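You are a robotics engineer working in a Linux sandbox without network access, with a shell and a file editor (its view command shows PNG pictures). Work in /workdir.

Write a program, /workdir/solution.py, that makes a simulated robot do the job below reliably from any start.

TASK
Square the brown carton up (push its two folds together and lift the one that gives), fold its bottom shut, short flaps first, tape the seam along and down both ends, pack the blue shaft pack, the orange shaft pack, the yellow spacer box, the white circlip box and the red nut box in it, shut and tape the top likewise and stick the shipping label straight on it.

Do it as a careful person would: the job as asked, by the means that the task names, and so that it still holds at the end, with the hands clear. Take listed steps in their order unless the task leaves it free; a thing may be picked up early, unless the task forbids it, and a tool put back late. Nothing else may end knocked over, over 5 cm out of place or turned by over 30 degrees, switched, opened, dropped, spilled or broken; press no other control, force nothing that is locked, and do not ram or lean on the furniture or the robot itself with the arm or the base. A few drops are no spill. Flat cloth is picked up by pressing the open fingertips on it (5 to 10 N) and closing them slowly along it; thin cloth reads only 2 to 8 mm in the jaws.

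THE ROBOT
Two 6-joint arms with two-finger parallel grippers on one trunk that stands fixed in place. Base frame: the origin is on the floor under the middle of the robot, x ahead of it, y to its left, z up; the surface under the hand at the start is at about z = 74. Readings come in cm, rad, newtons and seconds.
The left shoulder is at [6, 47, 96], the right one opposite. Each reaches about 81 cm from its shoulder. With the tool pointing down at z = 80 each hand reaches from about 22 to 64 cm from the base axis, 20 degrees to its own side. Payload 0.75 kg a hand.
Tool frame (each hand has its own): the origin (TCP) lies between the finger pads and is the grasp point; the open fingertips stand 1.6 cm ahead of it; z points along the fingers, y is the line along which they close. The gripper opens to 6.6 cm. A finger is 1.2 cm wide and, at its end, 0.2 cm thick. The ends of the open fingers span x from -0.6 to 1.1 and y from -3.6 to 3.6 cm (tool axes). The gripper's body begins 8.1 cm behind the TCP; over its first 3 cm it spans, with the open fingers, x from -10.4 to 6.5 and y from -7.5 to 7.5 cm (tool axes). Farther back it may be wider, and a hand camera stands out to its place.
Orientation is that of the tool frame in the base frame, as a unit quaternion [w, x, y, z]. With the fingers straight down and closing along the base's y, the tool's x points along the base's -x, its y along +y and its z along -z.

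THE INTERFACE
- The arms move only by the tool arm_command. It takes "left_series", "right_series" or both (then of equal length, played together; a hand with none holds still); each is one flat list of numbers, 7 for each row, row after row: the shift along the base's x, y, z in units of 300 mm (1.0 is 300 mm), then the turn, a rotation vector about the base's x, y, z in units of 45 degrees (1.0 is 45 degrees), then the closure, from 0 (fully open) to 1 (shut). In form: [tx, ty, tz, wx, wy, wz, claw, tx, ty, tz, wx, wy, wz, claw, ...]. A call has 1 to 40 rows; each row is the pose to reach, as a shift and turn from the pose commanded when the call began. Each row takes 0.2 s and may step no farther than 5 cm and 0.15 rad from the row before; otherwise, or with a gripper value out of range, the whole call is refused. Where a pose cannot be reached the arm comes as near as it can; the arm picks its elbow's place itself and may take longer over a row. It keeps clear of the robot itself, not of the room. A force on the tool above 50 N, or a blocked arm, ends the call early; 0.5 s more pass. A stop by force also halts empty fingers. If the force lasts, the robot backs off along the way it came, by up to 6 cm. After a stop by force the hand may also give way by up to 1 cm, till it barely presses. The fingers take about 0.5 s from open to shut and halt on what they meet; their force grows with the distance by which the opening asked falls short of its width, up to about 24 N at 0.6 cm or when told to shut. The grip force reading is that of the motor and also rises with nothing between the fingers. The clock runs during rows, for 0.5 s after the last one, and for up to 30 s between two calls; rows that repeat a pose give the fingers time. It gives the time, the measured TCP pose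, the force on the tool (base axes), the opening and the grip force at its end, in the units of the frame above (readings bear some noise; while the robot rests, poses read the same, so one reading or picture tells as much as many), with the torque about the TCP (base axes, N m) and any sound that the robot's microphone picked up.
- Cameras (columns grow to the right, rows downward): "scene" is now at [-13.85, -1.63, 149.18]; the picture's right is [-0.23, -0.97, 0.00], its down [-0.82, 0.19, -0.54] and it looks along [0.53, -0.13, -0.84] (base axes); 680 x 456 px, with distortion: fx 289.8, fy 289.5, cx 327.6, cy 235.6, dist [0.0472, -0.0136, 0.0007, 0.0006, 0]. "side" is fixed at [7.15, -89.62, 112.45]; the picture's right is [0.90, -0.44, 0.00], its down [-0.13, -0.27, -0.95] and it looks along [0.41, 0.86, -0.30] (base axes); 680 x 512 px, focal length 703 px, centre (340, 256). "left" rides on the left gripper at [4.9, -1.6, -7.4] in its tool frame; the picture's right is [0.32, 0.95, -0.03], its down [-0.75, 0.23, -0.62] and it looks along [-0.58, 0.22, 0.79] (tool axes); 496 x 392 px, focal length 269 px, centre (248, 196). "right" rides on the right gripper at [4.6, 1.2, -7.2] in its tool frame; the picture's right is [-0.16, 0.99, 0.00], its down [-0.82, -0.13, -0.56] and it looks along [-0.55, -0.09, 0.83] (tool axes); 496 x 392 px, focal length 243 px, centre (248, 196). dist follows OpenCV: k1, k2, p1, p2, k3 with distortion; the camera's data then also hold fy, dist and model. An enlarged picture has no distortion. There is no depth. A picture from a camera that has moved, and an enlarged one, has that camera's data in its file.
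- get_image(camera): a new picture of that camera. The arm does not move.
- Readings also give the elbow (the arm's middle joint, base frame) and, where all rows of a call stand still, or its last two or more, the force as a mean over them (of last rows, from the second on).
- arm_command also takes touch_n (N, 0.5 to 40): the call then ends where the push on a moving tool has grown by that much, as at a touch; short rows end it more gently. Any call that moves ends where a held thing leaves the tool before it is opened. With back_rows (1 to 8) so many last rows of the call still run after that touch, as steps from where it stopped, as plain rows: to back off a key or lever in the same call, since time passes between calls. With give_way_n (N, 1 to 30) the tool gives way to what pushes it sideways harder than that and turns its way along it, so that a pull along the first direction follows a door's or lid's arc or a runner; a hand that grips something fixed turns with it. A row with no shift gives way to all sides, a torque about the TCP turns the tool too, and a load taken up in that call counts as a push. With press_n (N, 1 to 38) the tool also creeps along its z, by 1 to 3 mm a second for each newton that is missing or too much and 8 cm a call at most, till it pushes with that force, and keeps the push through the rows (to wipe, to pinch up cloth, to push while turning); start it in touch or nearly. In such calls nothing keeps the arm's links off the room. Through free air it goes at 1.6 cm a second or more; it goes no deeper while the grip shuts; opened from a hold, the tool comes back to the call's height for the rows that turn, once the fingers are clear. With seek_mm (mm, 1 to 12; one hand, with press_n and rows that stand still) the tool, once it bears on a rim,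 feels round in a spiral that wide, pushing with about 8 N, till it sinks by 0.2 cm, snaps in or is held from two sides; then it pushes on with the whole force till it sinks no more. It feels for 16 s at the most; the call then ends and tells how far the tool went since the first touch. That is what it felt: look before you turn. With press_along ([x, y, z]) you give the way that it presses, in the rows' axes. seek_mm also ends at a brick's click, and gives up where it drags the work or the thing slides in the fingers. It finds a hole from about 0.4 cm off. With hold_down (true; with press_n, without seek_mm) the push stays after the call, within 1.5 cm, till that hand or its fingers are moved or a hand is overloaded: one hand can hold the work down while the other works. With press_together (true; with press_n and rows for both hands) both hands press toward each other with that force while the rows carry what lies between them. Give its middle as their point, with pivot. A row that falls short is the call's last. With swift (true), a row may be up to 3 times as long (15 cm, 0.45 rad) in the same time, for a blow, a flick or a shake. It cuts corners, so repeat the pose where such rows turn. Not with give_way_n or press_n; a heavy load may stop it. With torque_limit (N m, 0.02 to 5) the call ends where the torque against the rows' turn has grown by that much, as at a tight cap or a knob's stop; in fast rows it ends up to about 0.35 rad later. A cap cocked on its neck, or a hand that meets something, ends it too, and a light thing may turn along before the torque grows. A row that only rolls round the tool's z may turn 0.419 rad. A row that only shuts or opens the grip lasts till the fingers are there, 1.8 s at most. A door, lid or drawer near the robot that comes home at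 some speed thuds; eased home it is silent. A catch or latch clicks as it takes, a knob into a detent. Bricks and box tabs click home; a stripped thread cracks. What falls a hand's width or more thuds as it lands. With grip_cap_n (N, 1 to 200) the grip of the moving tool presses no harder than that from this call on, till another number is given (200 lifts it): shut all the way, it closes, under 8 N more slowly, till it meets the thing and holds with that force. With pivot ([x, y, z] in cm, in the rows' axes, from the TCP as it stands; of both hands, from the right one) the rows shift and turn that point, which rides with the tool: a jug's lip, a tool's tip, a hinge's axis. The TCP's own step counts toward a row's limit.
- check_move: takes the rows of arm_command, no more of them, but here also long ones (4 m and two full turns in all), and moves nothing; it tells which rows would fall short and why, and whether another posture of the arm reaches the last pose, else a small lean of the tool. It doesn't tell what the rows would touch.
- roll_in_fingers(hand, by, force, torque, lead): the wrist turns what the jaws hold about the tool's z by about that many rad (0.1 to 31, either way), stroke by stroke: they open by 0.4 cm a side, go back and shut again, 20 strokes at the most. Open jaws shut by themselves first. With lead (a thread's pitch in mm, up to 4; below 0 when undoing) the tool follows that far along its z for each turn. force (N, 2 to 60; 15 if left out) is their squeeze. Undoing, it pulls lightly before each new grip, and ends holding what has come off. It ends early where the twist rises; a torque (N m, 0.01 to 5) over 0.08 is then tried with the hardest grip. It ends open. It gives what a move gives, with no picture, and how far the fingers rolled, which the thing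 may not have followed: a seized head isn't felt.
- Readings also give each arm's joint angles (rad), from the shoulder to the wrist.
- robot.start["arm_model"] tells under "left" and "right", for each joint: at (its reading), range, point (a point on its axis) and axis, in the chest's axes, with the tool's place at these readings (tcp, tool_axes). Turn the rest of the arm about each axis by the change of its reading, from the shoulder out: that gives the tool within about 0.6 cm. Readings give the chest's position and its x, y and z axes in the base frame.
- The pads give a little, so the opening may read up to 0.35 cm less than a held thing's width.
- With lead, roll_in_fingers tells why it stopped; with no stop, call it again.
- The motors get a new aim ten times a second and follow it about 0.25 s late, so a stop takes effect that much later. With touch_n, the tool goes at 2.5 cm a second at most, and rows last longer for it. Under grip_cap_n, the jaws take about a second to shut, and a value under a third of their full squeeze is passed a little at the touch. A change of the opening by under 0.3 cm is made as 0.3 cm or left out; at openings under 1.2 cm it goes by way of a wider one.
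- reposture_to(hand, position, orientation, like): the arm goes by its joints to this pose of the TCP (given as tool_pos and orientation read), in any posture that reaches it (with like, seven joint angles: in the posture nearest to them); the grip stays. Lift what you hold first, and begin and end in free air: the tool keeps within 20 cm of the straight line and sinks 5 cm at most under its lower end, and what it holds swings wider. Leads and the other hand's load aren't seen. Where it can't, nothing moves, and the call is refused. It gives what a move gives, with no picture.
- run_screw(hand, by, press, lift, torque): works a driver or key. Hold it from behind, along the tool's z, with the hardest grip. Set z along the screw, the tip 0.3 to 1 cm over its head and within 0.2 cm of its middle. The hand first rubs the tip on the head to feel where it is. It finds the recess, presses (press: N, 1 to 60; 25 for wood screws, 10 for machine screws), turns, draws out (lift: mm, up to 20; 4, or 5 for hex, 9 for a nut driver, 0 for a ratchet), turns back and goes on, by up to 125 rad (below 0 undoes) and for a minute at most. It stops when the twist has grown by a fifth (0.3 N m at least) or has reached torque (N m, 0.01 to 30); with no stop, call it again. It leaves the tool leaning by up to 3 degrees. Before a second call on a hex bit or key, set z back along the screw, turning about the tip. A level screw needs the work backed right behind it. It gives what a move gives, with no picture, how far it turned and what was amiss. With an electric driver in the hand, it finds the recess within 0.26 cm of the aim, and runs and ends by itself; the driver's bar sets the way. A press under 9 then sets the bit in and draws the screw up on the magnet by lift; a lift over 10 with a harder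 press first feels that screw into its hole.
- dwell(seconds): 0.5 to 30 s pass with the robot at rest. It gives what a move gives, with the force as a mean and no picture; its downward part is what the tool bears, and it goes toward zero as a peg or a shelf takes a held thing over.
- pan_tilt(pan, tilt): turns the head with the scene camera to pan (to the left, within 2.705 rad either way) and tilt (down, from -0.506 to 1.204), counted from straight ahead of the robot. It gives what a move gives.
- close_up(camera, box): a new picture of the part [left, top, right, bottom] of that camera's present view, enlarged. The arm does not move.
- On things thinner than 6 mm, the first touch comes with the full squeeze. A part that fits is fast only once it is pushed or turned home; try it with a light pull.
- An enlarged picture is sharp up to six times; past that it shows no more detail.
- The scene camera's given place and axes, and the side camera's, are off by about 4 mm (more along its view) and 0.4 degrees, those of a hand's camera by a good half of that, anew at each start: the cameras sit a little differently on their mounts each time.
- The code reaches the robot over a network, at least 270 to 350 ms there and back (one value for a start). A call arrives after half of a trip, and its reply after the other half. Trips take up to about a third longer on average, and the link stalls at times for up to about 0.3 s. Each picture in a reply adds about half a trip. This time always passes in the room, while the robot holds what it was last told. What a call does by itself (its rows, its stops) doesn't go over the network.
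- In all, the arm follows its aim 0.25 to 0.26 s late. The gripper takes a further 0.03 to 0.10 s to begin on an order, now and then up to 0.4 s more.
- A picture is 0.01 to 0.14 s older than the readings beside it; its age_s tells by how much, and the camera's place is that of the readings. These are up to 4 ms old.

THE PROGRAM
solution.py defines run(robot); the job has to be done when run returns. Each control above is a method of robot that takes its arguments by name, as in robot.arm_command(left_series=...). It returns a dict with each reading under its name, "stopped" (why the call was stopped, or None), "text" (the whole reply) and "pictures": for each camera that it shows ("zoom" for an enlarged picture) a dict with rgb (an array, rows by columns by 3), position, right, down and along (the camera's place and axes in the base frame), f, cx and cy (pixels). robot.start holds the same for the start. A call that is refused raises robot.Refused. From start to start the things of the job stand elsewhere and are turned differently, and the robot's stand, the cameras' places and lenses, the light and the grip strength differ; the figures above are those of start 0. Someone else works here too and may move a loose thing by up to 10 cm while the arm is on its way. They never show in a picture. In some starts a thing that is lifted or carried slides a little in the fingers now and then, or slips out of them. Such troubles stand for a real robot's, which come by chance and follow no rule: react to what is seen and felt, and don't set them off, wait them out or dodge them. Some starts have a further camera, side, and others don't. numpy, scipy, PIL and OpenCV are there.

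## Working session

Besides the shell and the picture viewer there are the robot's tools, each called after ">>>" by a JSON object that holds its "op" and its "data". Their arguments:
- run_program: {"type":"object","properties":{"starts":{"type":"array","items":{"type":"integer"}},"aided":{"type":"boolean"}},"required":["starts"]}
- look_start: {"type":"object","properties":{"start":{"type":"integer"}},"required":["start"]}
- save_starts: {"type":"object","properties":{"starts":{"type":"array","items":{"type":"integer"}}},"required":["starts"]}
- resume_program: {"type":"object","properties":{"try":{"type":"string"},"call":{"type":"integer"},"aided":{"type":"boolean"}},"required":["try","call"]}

Start 0 reads:
clock: 0.0
left_tool_pos: [32.35, 14.46, 104.42]
left_orientation: [-0.003, 0.0, 1.0, 0.004]
left_wrist_force: [0.6, -0.4, 0.8]
left_wrist_torque: [0.02, 0.03, 0.01]
left_width: 6.6
left_finger_force: 0.1
left_joint angles: [0.888, 0.211, 0.0, 1.351, 0.002, 1.592, 0.888]
left_elbow: [13.61, 37.61, 124.08]
right_tool_pos: [27.8, -8.25, 106.72]
right_orientation: [-0.004, 0.0, 1.0, -0.006]
right_wrist_force: [-0.7, 0.3, -0.2]
right_wrist_torque: [0.02, -0.03, -0.02]
right_width: 6.6
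right_finger_force: 0.1
right_joint angles: [1.058, 0.318, 0.0, 1.119, 0.0, 1.721, 1.058]
right_elbow: [13.4, -33.92, 122.61]
chest position: [0.01, 0.0, 95.99]
chest axes: [[1.0, 0.0, 0.0], [0.0, 1.0, 0.0], [0.0, 0.0, 1.0]]
head pan, tilt: [-0.234, 0.998]
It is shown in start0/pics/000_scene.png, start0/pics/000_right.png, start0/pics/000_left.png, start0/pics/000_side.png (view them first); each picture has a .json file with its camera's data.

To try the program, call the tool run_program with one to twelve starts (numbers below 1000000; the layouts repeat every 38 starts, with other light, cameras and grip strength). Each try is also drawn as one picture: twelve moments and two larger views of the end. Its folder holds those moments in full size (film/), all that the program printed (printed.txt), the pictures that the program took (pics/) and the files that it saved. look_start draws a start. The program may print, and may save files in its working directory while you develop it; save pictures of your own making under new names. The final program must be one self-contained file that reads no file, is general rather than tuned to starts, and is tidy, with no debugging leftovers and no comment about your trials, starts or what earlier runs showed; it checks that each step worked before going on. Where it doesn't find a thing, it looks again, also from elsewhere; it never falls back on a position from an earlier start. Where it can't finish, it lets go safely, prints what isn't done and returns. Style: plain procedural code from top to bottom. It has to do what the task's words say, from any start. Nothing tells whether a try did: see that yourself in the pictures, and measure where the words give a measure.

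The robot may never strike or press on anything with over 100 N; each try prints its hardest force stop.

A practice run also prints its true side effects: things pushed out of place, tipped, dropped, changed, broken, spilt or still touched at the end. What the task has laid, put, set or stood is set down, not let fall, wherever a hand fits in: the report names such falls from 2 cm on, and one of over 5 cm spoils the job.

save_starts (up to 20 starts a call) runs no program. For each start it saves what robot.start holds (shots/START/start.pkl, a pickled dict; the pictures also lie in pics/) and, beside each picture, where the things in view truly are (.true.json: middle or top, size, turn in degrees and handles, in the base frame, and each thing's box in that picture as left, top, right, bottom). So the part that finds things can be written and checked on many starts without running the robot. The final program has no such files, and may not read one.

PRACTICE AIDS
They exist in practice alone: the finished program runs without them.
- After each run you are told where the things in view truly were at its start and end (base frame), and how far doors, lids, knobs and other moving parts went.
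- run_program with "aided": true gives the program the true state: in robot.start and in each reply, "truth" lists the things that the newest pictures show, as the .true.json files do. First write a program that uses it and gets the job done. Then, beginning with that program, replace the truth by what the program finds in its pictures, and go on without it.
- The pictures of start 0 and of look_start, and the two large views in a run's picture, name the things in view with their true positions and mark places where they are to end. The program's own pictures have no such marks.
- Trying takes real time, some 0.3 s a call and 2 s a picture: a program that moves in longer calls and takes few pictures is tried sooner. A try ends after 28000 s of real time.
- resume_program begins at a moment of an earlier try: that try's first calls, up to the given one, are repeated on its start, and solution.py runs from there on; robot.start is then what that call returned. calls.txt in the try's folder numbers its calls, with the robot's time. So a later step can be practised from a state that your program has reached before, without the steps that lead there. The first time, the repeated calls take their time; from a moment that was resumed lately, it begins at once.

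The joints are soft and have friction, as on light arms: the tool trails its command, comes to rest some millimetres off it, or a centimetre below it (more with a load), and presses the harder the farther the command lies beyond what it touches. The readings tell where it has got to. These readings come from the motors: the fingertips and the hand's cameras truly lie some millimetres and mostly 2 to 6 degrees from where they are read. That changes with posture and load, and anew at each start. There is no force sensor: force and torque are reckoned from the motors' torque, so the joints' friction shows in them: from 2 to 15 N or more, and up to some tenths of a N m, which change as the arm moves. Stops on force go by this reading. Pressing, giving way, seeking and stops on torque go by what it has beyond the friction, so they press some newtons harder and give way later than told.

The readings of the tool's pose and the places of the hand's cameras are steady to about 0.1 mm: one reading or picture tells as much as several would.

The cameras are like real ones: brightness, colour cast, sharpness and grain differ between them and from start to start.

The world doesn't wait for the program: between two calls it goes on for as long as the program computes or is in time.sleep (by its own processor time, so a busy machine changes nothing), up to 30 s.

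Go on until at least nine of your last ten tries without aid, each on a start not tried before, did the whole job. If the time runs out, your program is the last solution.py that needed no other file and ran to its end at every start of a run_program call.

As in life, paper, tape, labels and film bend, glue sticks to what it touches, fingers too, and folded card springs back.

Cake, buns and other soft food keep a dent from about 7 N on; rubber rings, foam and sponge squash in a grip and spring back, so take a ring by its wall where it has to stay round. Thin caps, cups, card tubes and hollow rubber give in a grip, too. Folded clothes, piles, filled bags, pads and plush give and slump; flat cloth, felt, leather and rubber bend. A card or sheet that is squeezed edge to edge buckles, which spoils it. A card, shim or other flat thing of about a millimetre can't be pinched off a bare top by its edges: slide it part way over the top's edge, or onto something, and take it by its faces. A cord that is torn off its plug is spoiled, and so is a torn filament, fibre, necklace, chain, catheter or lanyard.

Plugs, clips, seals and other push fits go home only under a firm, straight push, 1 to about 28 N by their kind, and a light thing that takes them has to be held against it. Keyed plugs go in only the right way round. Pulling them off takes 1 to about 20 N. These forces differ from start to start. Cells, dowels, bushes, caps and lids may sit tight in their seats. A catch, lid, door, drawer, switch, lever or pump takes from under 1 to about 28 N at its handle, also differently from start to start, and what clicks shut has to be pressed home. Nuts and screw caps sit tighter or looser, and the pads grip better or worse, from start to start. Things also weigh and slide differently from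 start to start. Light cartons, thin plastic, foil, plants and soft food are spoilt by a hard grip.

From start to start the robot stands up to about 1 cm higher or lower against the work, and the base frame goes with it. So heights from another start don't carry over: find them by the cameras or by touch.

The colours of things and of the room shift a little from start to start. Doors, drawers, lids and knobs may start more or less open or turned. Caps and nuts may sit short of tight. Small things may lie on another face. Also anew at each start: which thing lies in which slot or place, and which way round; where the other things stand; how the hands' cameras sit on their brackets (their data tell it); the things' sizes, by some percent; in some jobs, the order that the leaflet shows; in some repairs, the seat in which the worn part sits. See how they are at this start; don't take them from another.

```bash
cd /workdir; ls -laR . | head -50; cat start0/pics/*.json; nproc; free -g; python3 -V
```

```text
.:
total 16
drwxr-xr-x  4 agent agent 4096 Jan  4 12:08 .
drwxr-xr-x 22 root  root  4096 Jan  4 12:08 ..
drwxr-xr-x  2 agent agent 4096 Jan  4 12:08 pics
drwxr-xr-x  3 agent agent 4096 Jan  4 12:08 start0

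./pics:
total 8
drwxr-xr-x 2 agent agent 4096 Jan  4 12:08 .
drwxr-xr-x 4 agent agent 4096 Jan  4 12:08 ..

./start0:
total 12
drwxr-xr-x 3 agent agent 4096 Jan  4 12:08 .
drwxr-xr-x 4 agent agent 4096 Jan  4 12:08 ..
drwxr-xr-x 2 agent agent 4096 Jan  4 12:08 pics

./start0/pics:
total 1412
drwxr-xr-x 2 agent agent   4096 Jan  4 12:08 .
drwxr-xr-x 3 agent agent   4096 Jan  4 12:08 ..
-rw-r--r-- 1 agent agent    193 Jan  1  1970 000_left.json
-rw-r--r-- 1 agent agent 285837 Jan  1  1970 000_left.png
-rw-r--r-- 1 agent agent    198 Jan  1  1970 000_right.json
-rw-r--r-- 1 agent agent 253434 Jan  1  1970 000_right.png
-rw-r--r-- 1 agent agent    275 Jan  1  1970 000_scene.json
-rw-r--r-- 1 agent agent 415379 Jan  1  1970 000_scene.png
-rw-r--r-- 1 agent agent    195 Jan  1  1970 000_side.json
-rw-r--r-- 1 agent agent 459324 Jan  1  1970 000_side.png
{"position": [27.42, 12.69, 111.83], "right": [-0.3186, 0.9471, 0.0398], "down": [0.757, 0.229, 0.6119], "along": [0.5704, 0.225, -0.7899], "f": 269.1, "cx": 248.0, "cy": 196.0, "age_s": 0.044}{"position": [23.25, -6.94, 113.85], "right": [0.1602, 0.9869, -0.0186], "down": [0.8235, -0.1232, 0.5538], "along": [0.5442, -0.1041, -0.8325], "f": 242.7, "cx": 248.0, "cy": 196.0, "age_s": 0.039}{"position": [-13.85, -1.63, 149.18], "right": [-0.2314, -0.9729, 0.0], "down": [-0.818, 0.1945, -0.5413], "along": [0.5266, -0.1252, -0.8408], "f": 289.8, "cx": 327.6, "cy": 235.6, "fy": 289.5, "dist": [0.0472, -0.0136, 0.0007, 0.0006, 0], "model": "radial", "age_s": 0.052}{"position": [7.15, -89.62, 112.45], "right": [0.9004, -0.4351, 0.0], "down": [-0.1314, -0.2719, -0.9533], "along": [0.4148, 0.8583, -0.302], "f": 703.4, "cx": 340.0, "cy": 256.0, "age_s": 0.047}2
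               total        used        free      shared  buff/cache   available
Mem:               3           0           3           0           0           3
Swap:              0           0           0
Python 3.13.15
```

View /workdir/start0/pics/000_scene.png

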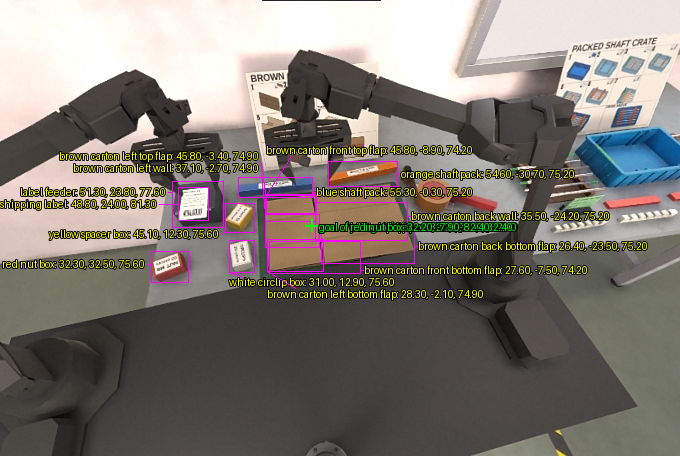

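View /workdir/start0/pics/000_side.png

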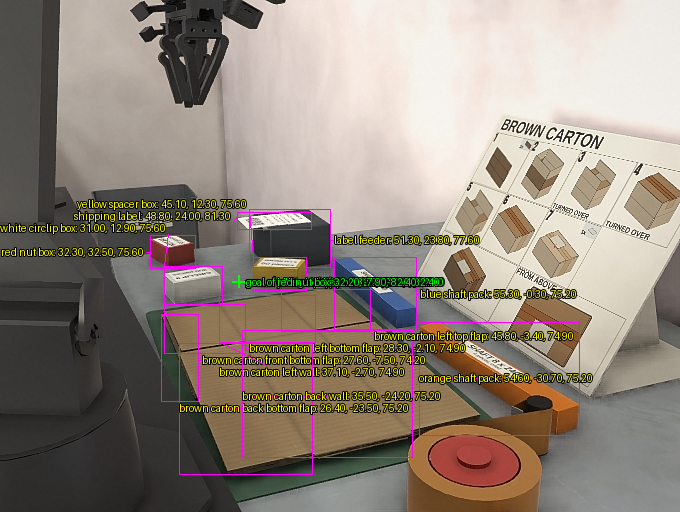

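View /workdir/start0/pics/000_left.png

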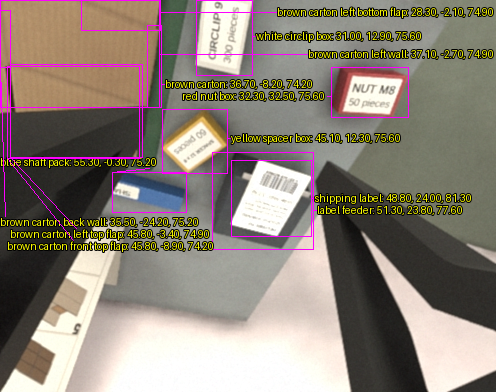

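View /workdir/start0/pics/000_right.png

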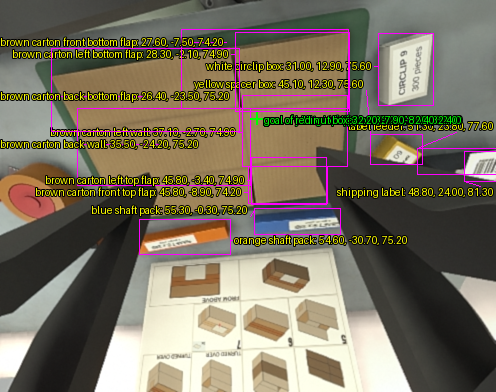

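>>> {"op": "save_starts", "data": {"starts": [0,1,2,3,4,5,6,7,8,9,10,11,12,13,14,15,16,17,18,19]}}

```text
shots/0: start.pkl, pics/000_scene.true.json, pics/000_right.true.json, pics/000_left.true.json, pics/000_side.true.json
shots/1: start.pkl, pics/000_scene.true.json, pics/000_right.true.json, pics/000_left.true.json, pics/000_side.true.json
shots/2: start.pkl, pics/000_scene.true.json, pics/000_right.true.json, pics/000_left.true.json, pics/000_side.true.json
shots/3: start.pkl, pics/000_scene.true.json, pics/000_right.true.json, pics/000_left.true.json, pics/000_side.true.json
shots/4: start.pkl, pics/000_scene.true.json, pics/000_right.true.json, pics/000_left.true.json, pics/000_side.true.json
shots/5: start.pkl, pics/000_scene.true.json, pics/000_right.true.json, pics/000_left.true.json, pics/000_side.true.json
shots/6: start.pkl, pics/000_scene.true.json, pics/000_right.true.json, pics/000_left.true.json, pics/000_side.true.json
shots/7: start.pkl, pics/000_scene.true.json, pics/000_right.true.json, pics/000_left.true.json, pics/000_side.true.json
shots/8: start.pkl, pics/000_scene.true.json, pics/000_right.true.json, pics/000_left.true.json, pics/000_side.true.json
shots/9: start.pkl, pics/000_scene.true.json, pics/000_right.true.json, pics/000_left.true.json, pics/000_side.true.json
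shots/10: start.pkl, pics/000_scene.true.json, pics/000_right.true.json, pics/000_left.true.json, pics/000_side.true.json
shots/11: start.pkl, pics/000_scene.true.json, pics/000_right.true.json, pics/000_left.true.json, pics/000_side.true.json
shots/12: start.pkl, pics/000_scene.true.json, pics/000_right.true.json, pics/000_left.true.json, pics/000_side.true.json
shots/13: start.pkl, pics/000_scene.true.json, pics/000_right.true.json, pics/000_left.true.json, pics/000_side.true.json
shots/14: start.pkl, pics/000_scene.true.json, pics/000_right.true.json, pics/000_left.true.json, pics/000_side.true.json
shots/15: start.pkl, pics/000_scene.true.json, pics/000_right.true.json, pics/000_left.true.json, pics/000_side.true.json
shots/16: start.pkl, pics/000_scene.true.json, pics/000_right.true.json, pics/000_left.true.json, pics/000_side.true.json
shots/17: start.pkl, pics/000_scene.true.json, pics/000_right.true.json, pics/000_left.true.json, pics/000_side.true.json
shots/18: start.pkl, pics/000_scene.true.json, pics/000_right.true.json, pics/000_left.true.json, pics/000_side.true.json
shots/19: start.pkl, pics/000_scene.true.json, pics/000_right.true.json, pics/000_left.true.json, pics/000_side.true.json
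```

```bash
cd /workdir; ls -R shots/0; cat shots/0/pics/000_scene.true.json | python3 -m json.tool --compact; python3 -c "
import pickle,pprint
d=pickle.load(open('shots/0/start.pkl','rb'))
for k,v in d.items():
    if k=='pictures':
        for c,p in v.items(): print(c,{a:b for a,b in p.items() if a!='rgb'})
    else: print(k,v)
"; pip list 2>/dev/null
```

```text
shots/0:
pics
start.pkl

shots/0/pics:
000_left.json
000_left.png
000_left.true.json
000_right.json
000_right.png
000_right.true.json
000_scene.json
000_scene.png
000_scene.true.json
000_side.json
000_side.png
000_side.true.json
{"time_s":0.0,"things":[{"name":"brown carton","centre":[36.7,-8.2,74.2],"size":[27.0,10.1,0.4],"yaw":-94.0,"tilt":0,"foot_top_z":[74.0,74.4]},{"name":"blue shaft pack","centre":[55.3,-0.3,75.2],"size":[24.6,3.0,2.8],"yaw":-95.0,"tilt":0,"foot_top_z":[73.8,76.6],"box":[238,177,312,197]},{"name":"brown carton inside","top":[32.2,-7.9,82.4],"size":[25.8,14.8],"yaw":-94.0},{"name":"orange shaft pack","centre":[54.6,-30.7,75.2],"size":[24.6,3.0,2.8],"yaw":-88.0,"tilt":0,"foot_top_z":[73.8,76.6],"box":[328,161,397,186]},{"name":"yellow spacer box","centre":[45.1,12.3,75.6],"size":[7.5,5.1,3.5],"yaw":-37.0,"tilt":0,"foot_top_z":[73.8,77.3],"box":[225,203,254,232]},{"name":"white circlip box","centre":[31.0,12.9,75.6],"size":[7.5,5.1,3.5],"yaw":-176.0,"tilt":0,"foot_top_z":[73.8,77.3],"box":[229,240,254,272]},{"name":"red nut box","centre":[32.3,32.5,75.6],"size":[7.5,5.1,3.5],"yaw":102.0,"tilt":0,"foot_top_z":[73.8,77.3],"box":[151,251,188,282]},{"name":"shipping label","centre":[48.8,24.0,81.3],"size":[7.6,11.4,0.0],"yaw":-94.0,"tilt":0,"foot_top_z":[81.3,81.4],"box":[178,187,208,220]},{"name":"brown carton left bottom flap","centre":[28.3,-2.1,74.9],"handles":[[24.9,-4.4,75.0]],"moves":"turns","axis":[-0.07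,-1.0,0.03],"pivot":[32.4,-2.4,74.9],"now":0.0,"shut_open":[90.0,0.0],"box":[267,239,323,271]},{"name":"brown carton front bottom flap","centre":[27.6,-7.5,74.2],"handles":[[24.7,-2.9,74.2]],"moves":"turns","axis":[0.07,1.0,0.0],"pivot":[31.6,-7.8,74.2],"now":0.0,"shut_open":[90.0,0.0],"box":[269,241,360,273]},{"name":"brown carton left wall","centre":[37.1,-2.7,74.9],"moves":"turns","axis":[-1.0,0.07,0.0],"pivot":[36.5,-10.7,75.0],"now":2.0,"shut_open":[90.0,0.0],"box":[265,214,319,247]},{"name":"label feeder","centre":[51.3,23.8,77.6],"size":[12.0,11.8,7.5],"yaw":-94.0,"tilt":0,"foot_top_z":[73.8,81.3],"box":[172,181,223,227]},{"name":"brown carton back bottom flap","centre":[26.4,-23.5,75.2],"handles":[[22.8,-27.6,75.2]],"moves":"turns","axis":[-0.07,-1.0,0.0],"pivot":[30.4,-23.8,75.2],"now":0.0,"shut_open":[90.0,0.0],"box":[321,227,414,263]},{"name":"brown carton back wall","centre":[35.5,-24.2,75.2],"moves":"turns","axis":[-1.0,0.07,0.0],"pivot":[34.5,-37.6,75.0],"now":178.0,"shut_open":[90.0,0.0],"box":[315,202,407,240]},{"name":"brown carton left top flap","centre":[45.8,-3.4,74.9],"handles":[[49.0,-3.6,74.9]],"moves":"turns","axis":[0.07,1.0,-0.03],"pivot":[41.7,-3.1,74.9],"now":0.0,"shut_open":[90.0,0.0],"box":[265,194,315,221]},{"name":"brown carton front top flap","centre":[45.8,-8.9,74.2],"handles":[[49.0,-9.1,74.2]],"moves":"turns","axis":[-0.07,-1.0,0.0],"pivot":[41.7,-8.6,74.2],"now":0.0,"shut_open":[90.0,0.0],"box":[266,195,316,213]}]}
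stopped None
text clock: 0.0
left_tool_pos: [32.35, 14.46, 104.42]
left_orientation: [-0.003, 0.0, 1.0, 0.004]
left_wrist_force: [0.6, -0.4, 0.8]
left_wrist_torque: [0.02, 0.03, 0.01]
left_width: 6.6
left_finger_force: 0.1
left_joint angles: [0.888, 0.211, 0.0, 1.351, 0.002, 1.592, 0.888]
left_elbow: [13.61, 37.61, 124.08]
right_tool_pos: [27.8, -8.25, 106.72]
right_orientation: [-0.004, 0.0, 1.0, -0.006]
right_wrist_force: [-0.7, 0.3, -0.2]
right_wrist_torque: [0.02, -0.03, -0.02]
right_width: 6.6
right_finger_force: 0.1
right_joint angles: [1.058, 0.318, 0.0, 1.119, 0.0, 1.721, 1.058]
right_elbow: [13.4, -33.92, 122.61]
chest position: [0.01, 0.0, 95.99]
chest axes: [[1.0, 0.0, 0.0], [0.0, 1.0, 0.0], [0.0, 0.0, 1.0]]
head pan, tilt: [-0.234, 0.998]
clock 0.0
left_tool_pos [32.35, 14.46, 104.42]
left_orientation [-0.003, 0.0, 1.0, 0.004]
left_wrist_force [0.6, -0.4, 0.8]
left_wrist_torque [0.02, 0.03, 0.01]
left_width 6.6
left_finger_force 0.1
left_joint angles [0.888, 0.211, 0.0, 1.351, 0.002, 1.592, 0.888]
left_elbow [13.61, 37.61, 124.08]
right_tool_pos [27.8, -8.25, 106.72]
right_orientation [-0.004, 0.0, 1.0, -0.006]
right_wrist_force [-0.7, 0.3, -0.2]
right_wrist_torque [0.02, -0.03, -0.02]
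right_width 6.6
right_finger_force 0.1
right_joint angles [1.058, 0.318, 0.0, 1.119, 0.0, 1.721, 1.058]
right_elbow [13.4, -33.92, 122.61]
chest position [0.01, 0.0, 95.99]
chest axes [[1.0, 0.0, 0.0], [0.0, 1.0, 0.0], [0.0, 0.0, 1.0]]
head pan, tilt [-0.234, 0.998]
scene {'position': array([-13.85,  -1.63, 149.18]), 'right': array([-0.2314, -0.9729,  0.    ]), 'down': array([-0.818 ,  0.1945, -0.5413]), 'along': array([ 0.5266, -0.1252, -0.8408]), 'f': 289.8, 'cx': 327.6, 'cy': 235.6, 'fy': 289.5, 'dist': array([ 0.0472, -0.0136,  0.0007,  0.0006,  0.    ]), 'model': 'radial', 'age_s': 0.052}
right {'position': array([ 23.25,  -6.94, 113.85]), 'right': array([ 0.1602,  0.9869, -0.0186]), 'down': array([ 0.8235, -0.1232,  0.5538]), 'along': array([ 0.5442, -0.1041, -0.8325]), 'f': 242.7, 'cx': 248.0, 'cy': 196.0, 'age_s': 0.039}
left {'position': array([ 27.42,  12.69, 111.83]), 'right': array([-0.3186,  0.9471,  0.0398]), 'down': array([0.757 , 0.229 , 0.6119]), 'along': array([ 0.5704,  0.225 , -0.7899]), 'f': 269.1, 'cx': 248.0, 'cy': 196.0, 'age_s': 0.044}
side {'position': array([  7.15, -89.62, 112.45]), 'right': array([ 0.9004, -0.4351,  0.    ]), 'down': array([-0.1314, -0.2719, -0.9533]), 'along': array([ 0.4148,  0.8583, -0.302 ]), 'f': 703.4, 'cx': 340.0, 'cy': 256.0, 'age_s': 0.047}
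arm_model {'left': {'at': [0.88907, 0.21031, 0.0, 1.35088, 0.00157, 1.59157, 0.8882], 'range': [[-3.05433, 3.05433], [-1.81514, 1.22173], [0.0, 0.0], [0.03491, 3.10669], [-3.05433, 3.05433], [-1.8326, 2.19911], [-3.05433, 3.05433]], 'point': [[6.0, 47.0, -4.81], [6.0, 47.0, 0.0], [6.0, 47.0, 0.0], [13.62, 37.61, 28.1], [26.22, 22.08, 28.29], [32.52, 14.32, 28.38], [32.43, 14.4, 17.91]], 'axis': [[0.0, 0.0, -1.0], [0.7765, 0.6301, 0.0], [0.0, 0.0, 0.0], [0.7765, 0.6301, 0.0], [-0.6301, 0.7765, -0.0096], [0.7765, 0.6301, -0.0016], [0.0083, -0.0077, 0.9999]], 'slides': [False, False, False, False, False, False, False], 'tcp': [32.36, 14.47, 8.41], 'tool_axes': [[-1.0, 0.0001, 0.0075], [0.0002, 1.0, 0.0077], [-0.0075, 0.0077, -0.9999]]}, 'right': {'at': [1.05854, 0.3173, 0.0, 1.11806, 0.00035, 1.72055, 1.05715], 'range': [[-3.05433, 3.05433], [-1.81514, 1.22173], [0.0, 0.0], [0.03491, 3.10669], [-3.05433, 3.05433], [-1.8326, 2.19911], [-3.05433, 3.05433]], 'point': [[6.0, -47.0, -4.8], [6.0, -47.0, 0.0], [6.0, -47.0, 0.0], [13.36, -33.91, 26.65], [23.08, -16.64, 29.35], [27.93, -8.0, 30.7], [27.86, -8.13, 20.23]], 'axis': [[0.0, 0.0, 1.0], [-0.8716, 0.4902, 0.0], [0.0, 0.0, 0.0], [-0.8716, 0.4902, 0.0], [0.4857, 0.8636, 0.1352], [-0.8716, 0.4902, 0.0003], [-0.0072, -0.0122, -0.9999]], 'slides': [False, False, False, False, False, False, False], 'tcp': [27.8, -8.25, 10.73], 'tool_axes': [[-1.0, -0.0005, 0.0064], [-0.0006, 0.9999, -0.0122], [-0.0064, -0.0122, -0.9999]]}}
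```

>>> {"op": "save_starts", "data": {"starts": [20,21,22,23,24,25,26,27,28,29,30,31,32,33,34,35,36,37]}}

```text
shots/20: start.pkl, pics/000_scene.true.json, pics/000_right.true.json, pics/000_left.true.json, pics/000_side.true.json
shots/21: start.pkl, pics/000_scene.true.json, pics/000_right.true.json, pics/000_left.true.json, pics/000_side.true.json
shots/22: start.pkl, pics/000_scene.true.json, pics/000_right.true.json, pics/000_left.true.json, pics/000_side.true.json
shots/23: start.pkl, pics/000_scene.true.json, pics/000_right.true.json, pics/000_left.true.json, pics/000_side.true.json
shots/24: start.pkl, pics/000_scene.true.json, pics/000_right.true.json, pics/000_left.true.json, pics/000_side.true.json
shots/25: start.pkl, pics/000_scene.true.json, pics/000_right.true.json, pics/000_left.true.json, pics/000_side.true.json
shots/26: start.pkl, pics/000_scene.true.json, pics/000_right.true.json, pics/000_left.true.json, pics/000_side.true.json
shots/27: start.pkl, pics/000_scene.true.json, pics/000_right.true.json, pics/000_left.true.json, pics/000_side.true.json
shots/28: start.pkl, pics/000_scene.true.json, pics/000_right.true.json, pics/000_left.true.json, pics/000_side.true.json
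shots/29: start.pkl, pics/000_scene.true.json, pics/000_right.true.json, pics/000_left.true.json, pics/000_side.true.json
shots/30: start.pkl, pics/000_scene.true.json, pics/000_right.true.json, pics/000_left.true.json, pics/000_side.true.json
shots/31: start.pkl, pics/000_scene.true.json, pics/000_right.true.json, pics/000_left.true.json, pics/000_side.true.json
shots/32: start.pkl, pics/000_scene.true.json, pics/000_right.true.json, pics/000_left.true.json, pics/000_side.true.json
shots/33: start.pkl, pics/000_scene.true.json, pics/000_right.true.json, pics/000_left.true.json, pics/000_side.true.json
shots/34: start.pkl, pics/000_scene.true.json, pics/000_right.true.json, pics/000_left.true.json, pics/000_side.true.json
shots/35: start.pkl, pics/000_scene.true.json, pics/000_right.true.json, pics/000_left.true.json, pics/000_side.true.json
shots/36: start.pkl, pics/000_scene.true.json, pics/000_right.true.json, pics/000_left.true.json, pics/000_side.true.json
shots/37: start.pkl, pics/000_scene.true.json, pics/000_right.true.json, pics/000_left.true.json, pics/000_side.true.json
```

```bash
cd /workdir; mkdir -p v tools; python3 -c "
import pickle,numpy as np
from PIL import Image,ImageDraw
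for pg in range(4):
    ims=[]
    for s in range(pg*12,min(38,pg*12+12)):
        d=pickle.load(open(f'shots/{s}/start.pkl','rb'))
        im=Image.fromarray(d['pictures']['scene']['rgb'])
        print(s,im.size,list(d['pictures']),d['pictures']['scene']['position'],d['pictures']['scene']['f'],d['head pan, tilt'],d['chest position'], d['arm_model']['left']['point'][1],d['arm_model']['right']['point'][1])
        im=im.resize((680,456)).crop((90,60,590,330))
        ImageDraw.Draw(im).text((3,3),str(s),fill=(255,0,0))
        ims.append(im)
    W=Image.new('RGB',(1500,270*4))
    for i,im in enumerate(ims): W.paste(im,((i%3)*500,(i//3)*270))
    W.save(f'v/m{pg}.png')
"; python3 -c "
import mujoco" ; python3 -c "
import cv2,scipy,numpy;print(cv2.__version__,scipy.__version__,numpy.__version__)"; python3 -c "import matplotlib"; which gcc g++
```

```text
0 (680, 456) ['scene', 'right', 'left', 'side'] [-13.85  -1.63 149.18] 289.8 [-0.234, 0.998] [0.01, 0.0, 95.99] [6.0, 47.0, 0.0] [6.0, -47.0, 0.0]
1 (680, 456) ['scene', 'right', 'left', 'side'] [-13.16  -0.53 149.8 ] 272.4 [-0.07, 0.915] [-0.01, -0.01, 96.01] [6.0, 47.0, 0.0] [6.0, -47.0, 0.0]
2 (680, 456) ['scene', 'right', 'left', 'side'] [-12.38  -0.42 151.02] 286.0 [-0.051, 0.761] [0.0, 0.01, 96.0] [6.0, 47.0, 0.0] [6.0, -47.0, 0.0]
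3 (680, 456) ['scene', 'right', 'left', 'side'] [-12.88   0.31 150.18] 260.7 [0.038, 0.864] [0.01, 0.01, 96.03] [6.0, 47.0, 0.0] [6.0, -47.0, 0.0]
4 (680, 456) ['scene', 'right', 'left', 'side'] [-13.61   0.56 149.27] 305.4 [0.08, 0.986] [0.01, -0.0, 95.99] [6.0, 47.0, 0.0] [6.0, -47.0, 0.0]
5 (680, 456) ['scene', 'right', 'left', 'side'] [-12.62  -1.04 150.69] 271.9 [-0.129, 0.801] [0.01, 0.01, 96.0] [6.0, 47.0, 0.0] [6.0, -47.0, 0.0]
6 (680, 456) ['scene', 'right', 'left', 'side'] [-13.67   1.63 149.38] 267.5 [0.227, 0.97] [-0.01, -0.01, 95.98] [6.0, 47.0, 0.0] [6.0, -47.0, 0.0]
7 (680, 456) ['scene', 'right', 'left', 'side'] [-12.63  -0.32 150.58] 329.6 [-0.04, 0.815] [-0.02, 0.02, 96.0] [6.0, 47.0, 0.0] [6.0, -47.0, 0.0]
8 (680, 456) ['scene', 'right', 'left', 'side'] [-12.64   1.   150.64] 343.7 [0.124, 0.806] [-0.0, 0.02, 96.01] [6.0, 47.0, 0.0] [6.0, -47.0, 0.0]
9 (680, 456) ['scene', 'right', 'left', 'side'] [-13.04   2.43 150.51] 313.7 [0.307, 0.822] [0.01, -0.0, 95.99] [6.0, 47.0, 0.0] [6.0, -47.0, 0.0]
10 (680, 456) ['scene', 'right', 'left', 'side'] [-12.99  -2.98 150.91] 272.7 [-0.368, 0.775] [0.0, 0.02, 96.0] [6.0, 47.0, 0.0] [6.0, -47.0, 0.0]
11 (680, 456) ['scene', 'right', 'left', 'side'] [-13.78   1.05 149.15] 295.7 [0.15, 1.005] [0.0, -0.0, 96.0] [6.0, 47.0, 0.0] [6.0, -47.0, 0.0]
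12 (680, 456) ['scene', 'right', 'left', 'side'] [-12.52  -1.1  150.88] 366.1 [-0.134, 0.778] [-0.0, -0.01, 95.99] [6.0, 47.0, 0.0] [6.0, -47.0, 0.0]
13 (680, 456) ['scene', 'right', 'left', 'side'] [-12.78   0.8  150.39] 336.9 [0.099, 0.838] [-0.01, -0.0, 96.01] [6.0, 47.0, 0.0] [6.0, -47.0, 0.0]
14 (680, 456) ['scene', 'right', 'left', 'side'] [-12.34  -0.2  151.07] 311.8 [-0.024, 0.754] [0.0, -0.0, 95.98] [6.0, 47.0, 0.0] [6.0, -47.0, 0.0]
15 (680, 456) ['scene', 'right', 'left', 'side'] [-12.52  -1.   150.85] 288.6 [-0.122, 0.782] [0.0, -0.01, 96.0] [6.0, 47.0, 0.0] [6.0, -47.0, 0.0]
16 (680, 456) ['scene', 'right', 'left', 'side'] [-12.6    1.1  150.75] 284.1 [0.134, 0.794] [0.0, 0.0, 96.02] [6.0, 47.0, 0.0] [6.0, -47.0, 0.0]
17 (680, 456) ['scene', 'right', 'left', 'side'] [-12.9    0.55 150.17] 281.1 [0.07, 0.866] [-0.01, -0.02, 96.0] [6.0, 47.0, 0.0] [6.0, -47.0, 0.0]
18 (680, 456) ['scene', 'right', 'left', 'side'] [-13.03   2.83 150.73] 349.9 [0.353, 0.796] [0.01, -0.0, 95.99] [6.0, 47.0, 0.0] [6.0, -47.0, 0.0]
19 (680, 456) ['scene', 'right', 'left', 'side'] [-13.84  -2.77 149.6 ] 307.4 [-0.384, 0.941] [-0.01, 0.0, 96.01] [6.0, 47.0, 0.0] [6.0, -47.0, 0.0]
20 (680, 456) ['scene', 'right', 'left', 'side'] [-12.68   0.26 150.49] 270.0 [0.033, 0.826] [-0.01, 0.01, 96.01] [6.0, 47.0, 0.0] [6.0, -47.0, 0.0]
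21 (680, 456) ['scene', 'right', 'left', 'side'] [-13.61   3.19 150.11] 268.2 [0.422, 0.873] [-0.01, 0.0, 95.99] [6.0, 47.0, 0.0] [6.0, -47.0, 0.0]
22 (680, 456) ['scene', 'right', 'left', 'side'] [-13.04   2.54 150.56] 313.8 [0.319, 0.817] [-0.01, -0.0, 95.99] [6.0, 47.0, 0.0] [6.0, -47.0, 0.0]
23 (680, 456) ['scene', 'right', 'left', 'side'] [-12.79  -0.79 150.36] 274.2 [-0.099, 0.841] [-0.01, 0.0, 95.99] [6.0, 47.0, 0.0] [6.0, -47.0, 0.0]
24 (680, 456) ['scene', 'right', 'left', 'side'] [-13.02  -0.46 150.  ] 364.2 [-0.059, 0.887] [0.01, 0.01, 96.0] [6.0, 47.0, 0.0] [6.0, -47.0, 0.0]
25 (680, 456) ['scene', 'right', 'left', 'side'] [-12.34   1.47 150.62] 288.9 [0.175, 0.78] [0.0, -0.01, 95.98] [6.0, 47.0, 0.0] [6.0, -47.0, 0.0]
26 (680, 456) ['scene', 'right', 'left', 'side'] [-13.02  -0.72 149.26] 268.3 [-0.094, 0.935] [0.0, 0.0, 96.0] [6.0, 47.0, 0.0] [6.0, -47.0, 0.0]
27 (680, 456) ['scene', 'right', 'left', 'side'] [-12.52   0.5  150.77] 262.1 [0.061, 0.791] [0.02, 0.02, 96.02] [6.0, 47.0, 0.0] [6.0, -47.0, 0.0]
28 (680, 456) ['scene', 'right', 'left', 'side'] [-12.89  -0.65 150.21] 325.4 [-0.084, 0.862] [-0.01, -0.0, 96.0] [6.0, 47.0, 0.0] [6.0, -47.0, 0.0]
29 (680, 456) ['scene', 'right', 'left', 'side'] [-12.82   1.74 150.57] 262.9 [0.216, 0.817] [0.01, -0.01, 96.0] [6.0, 47.0, 0.0] [6.0, -47.0, 0.0]
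30 (680, 456) ['scene', 'right', 'left', 'side'] [-13.45   1.83 149.7 ] 350.8 [0.246, 0.929] [0.01, 0.0, 96.0] [6.0, 47.0, 0.0] [6.0, -47.0, 0.0]
31 (680, 456) ['scene', 'right', 'left', 'side'] [-13.96  -1.97 149.16] 326.0 [-0.284, 1.002] [-0.01, 0.0, 96.01] [6.0, 47.0, 0.0] [6.0, -47.0, 0.0]
32 (680, 456) ['scene', 'right', 'left', 'side'] [-13.7    2.96 149.87] 317.2 [0.4, 0.906] [0.0, 0.01, 96.02] [6.0, 47.0, 0.0] [6.0, -47.0, 0.0]
33 (680, 456) ['scene', 'right', 'left', 'side'] [-12.45   1.14 151.03] 334.8 [0.136, 0.759] [-0.02, 0.02, 96.01] [6.0, 47.0, 0.0] [6.0, -47.0, 0.0]
34 (680, 456) ['scene', 'right', 'left', 'side'] [-12.41   0.52 150.97] 323.0 [0.061, 0.766] [-0.0, 0.01, 95.98] [6.0, 47.0, 0.0] [6.0, -47.0, 0.0]
35 (680, 456) ['scene', 'right', 'left', 'side'] [-1.4090e+01  1.1000e-01  1.4873e+02] 316.4 [0.016, 1.065] [0.01, -0.0, 95.97] [6.0, 47.0, 0.0] [6.0, -47.0, 0.0]
36 (680, 456) ['scene', 'right', 'left', 'side'] [-13.91   0.86 148.97] 275.5 [0.126, 1.03] [0.01, 0.01, 96.0] [6.0, 47.0, 0.0] [6.0, -47.0, 0.0]
37 (680, 456) ['scene', 'right', 'left', 'side'] [-13.24  -1.02 149.78] 345.1 [-0.136, 0.916] [-0.01, -0.01, 96.0] [6.0, 47.0, 0.0] [6.0, -47.0, 0.0]
4.12.0 1.16.1 2.3.5Traceback (most recent call last):
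  File "<string>", line 1, in <module>
    import matplotlib
ModuleNotFoundError: No module named 'matplotlib'
which: no gcc in (/usr/local/sbin:/usr/local/bin:/usr/sbin:/usr/bin:/sbin:/bin)
which: no g++ in (/usr/local/sbin:/usr/local/bin:/usr/sbin:/usr/bin:/sbin:/bin)
```

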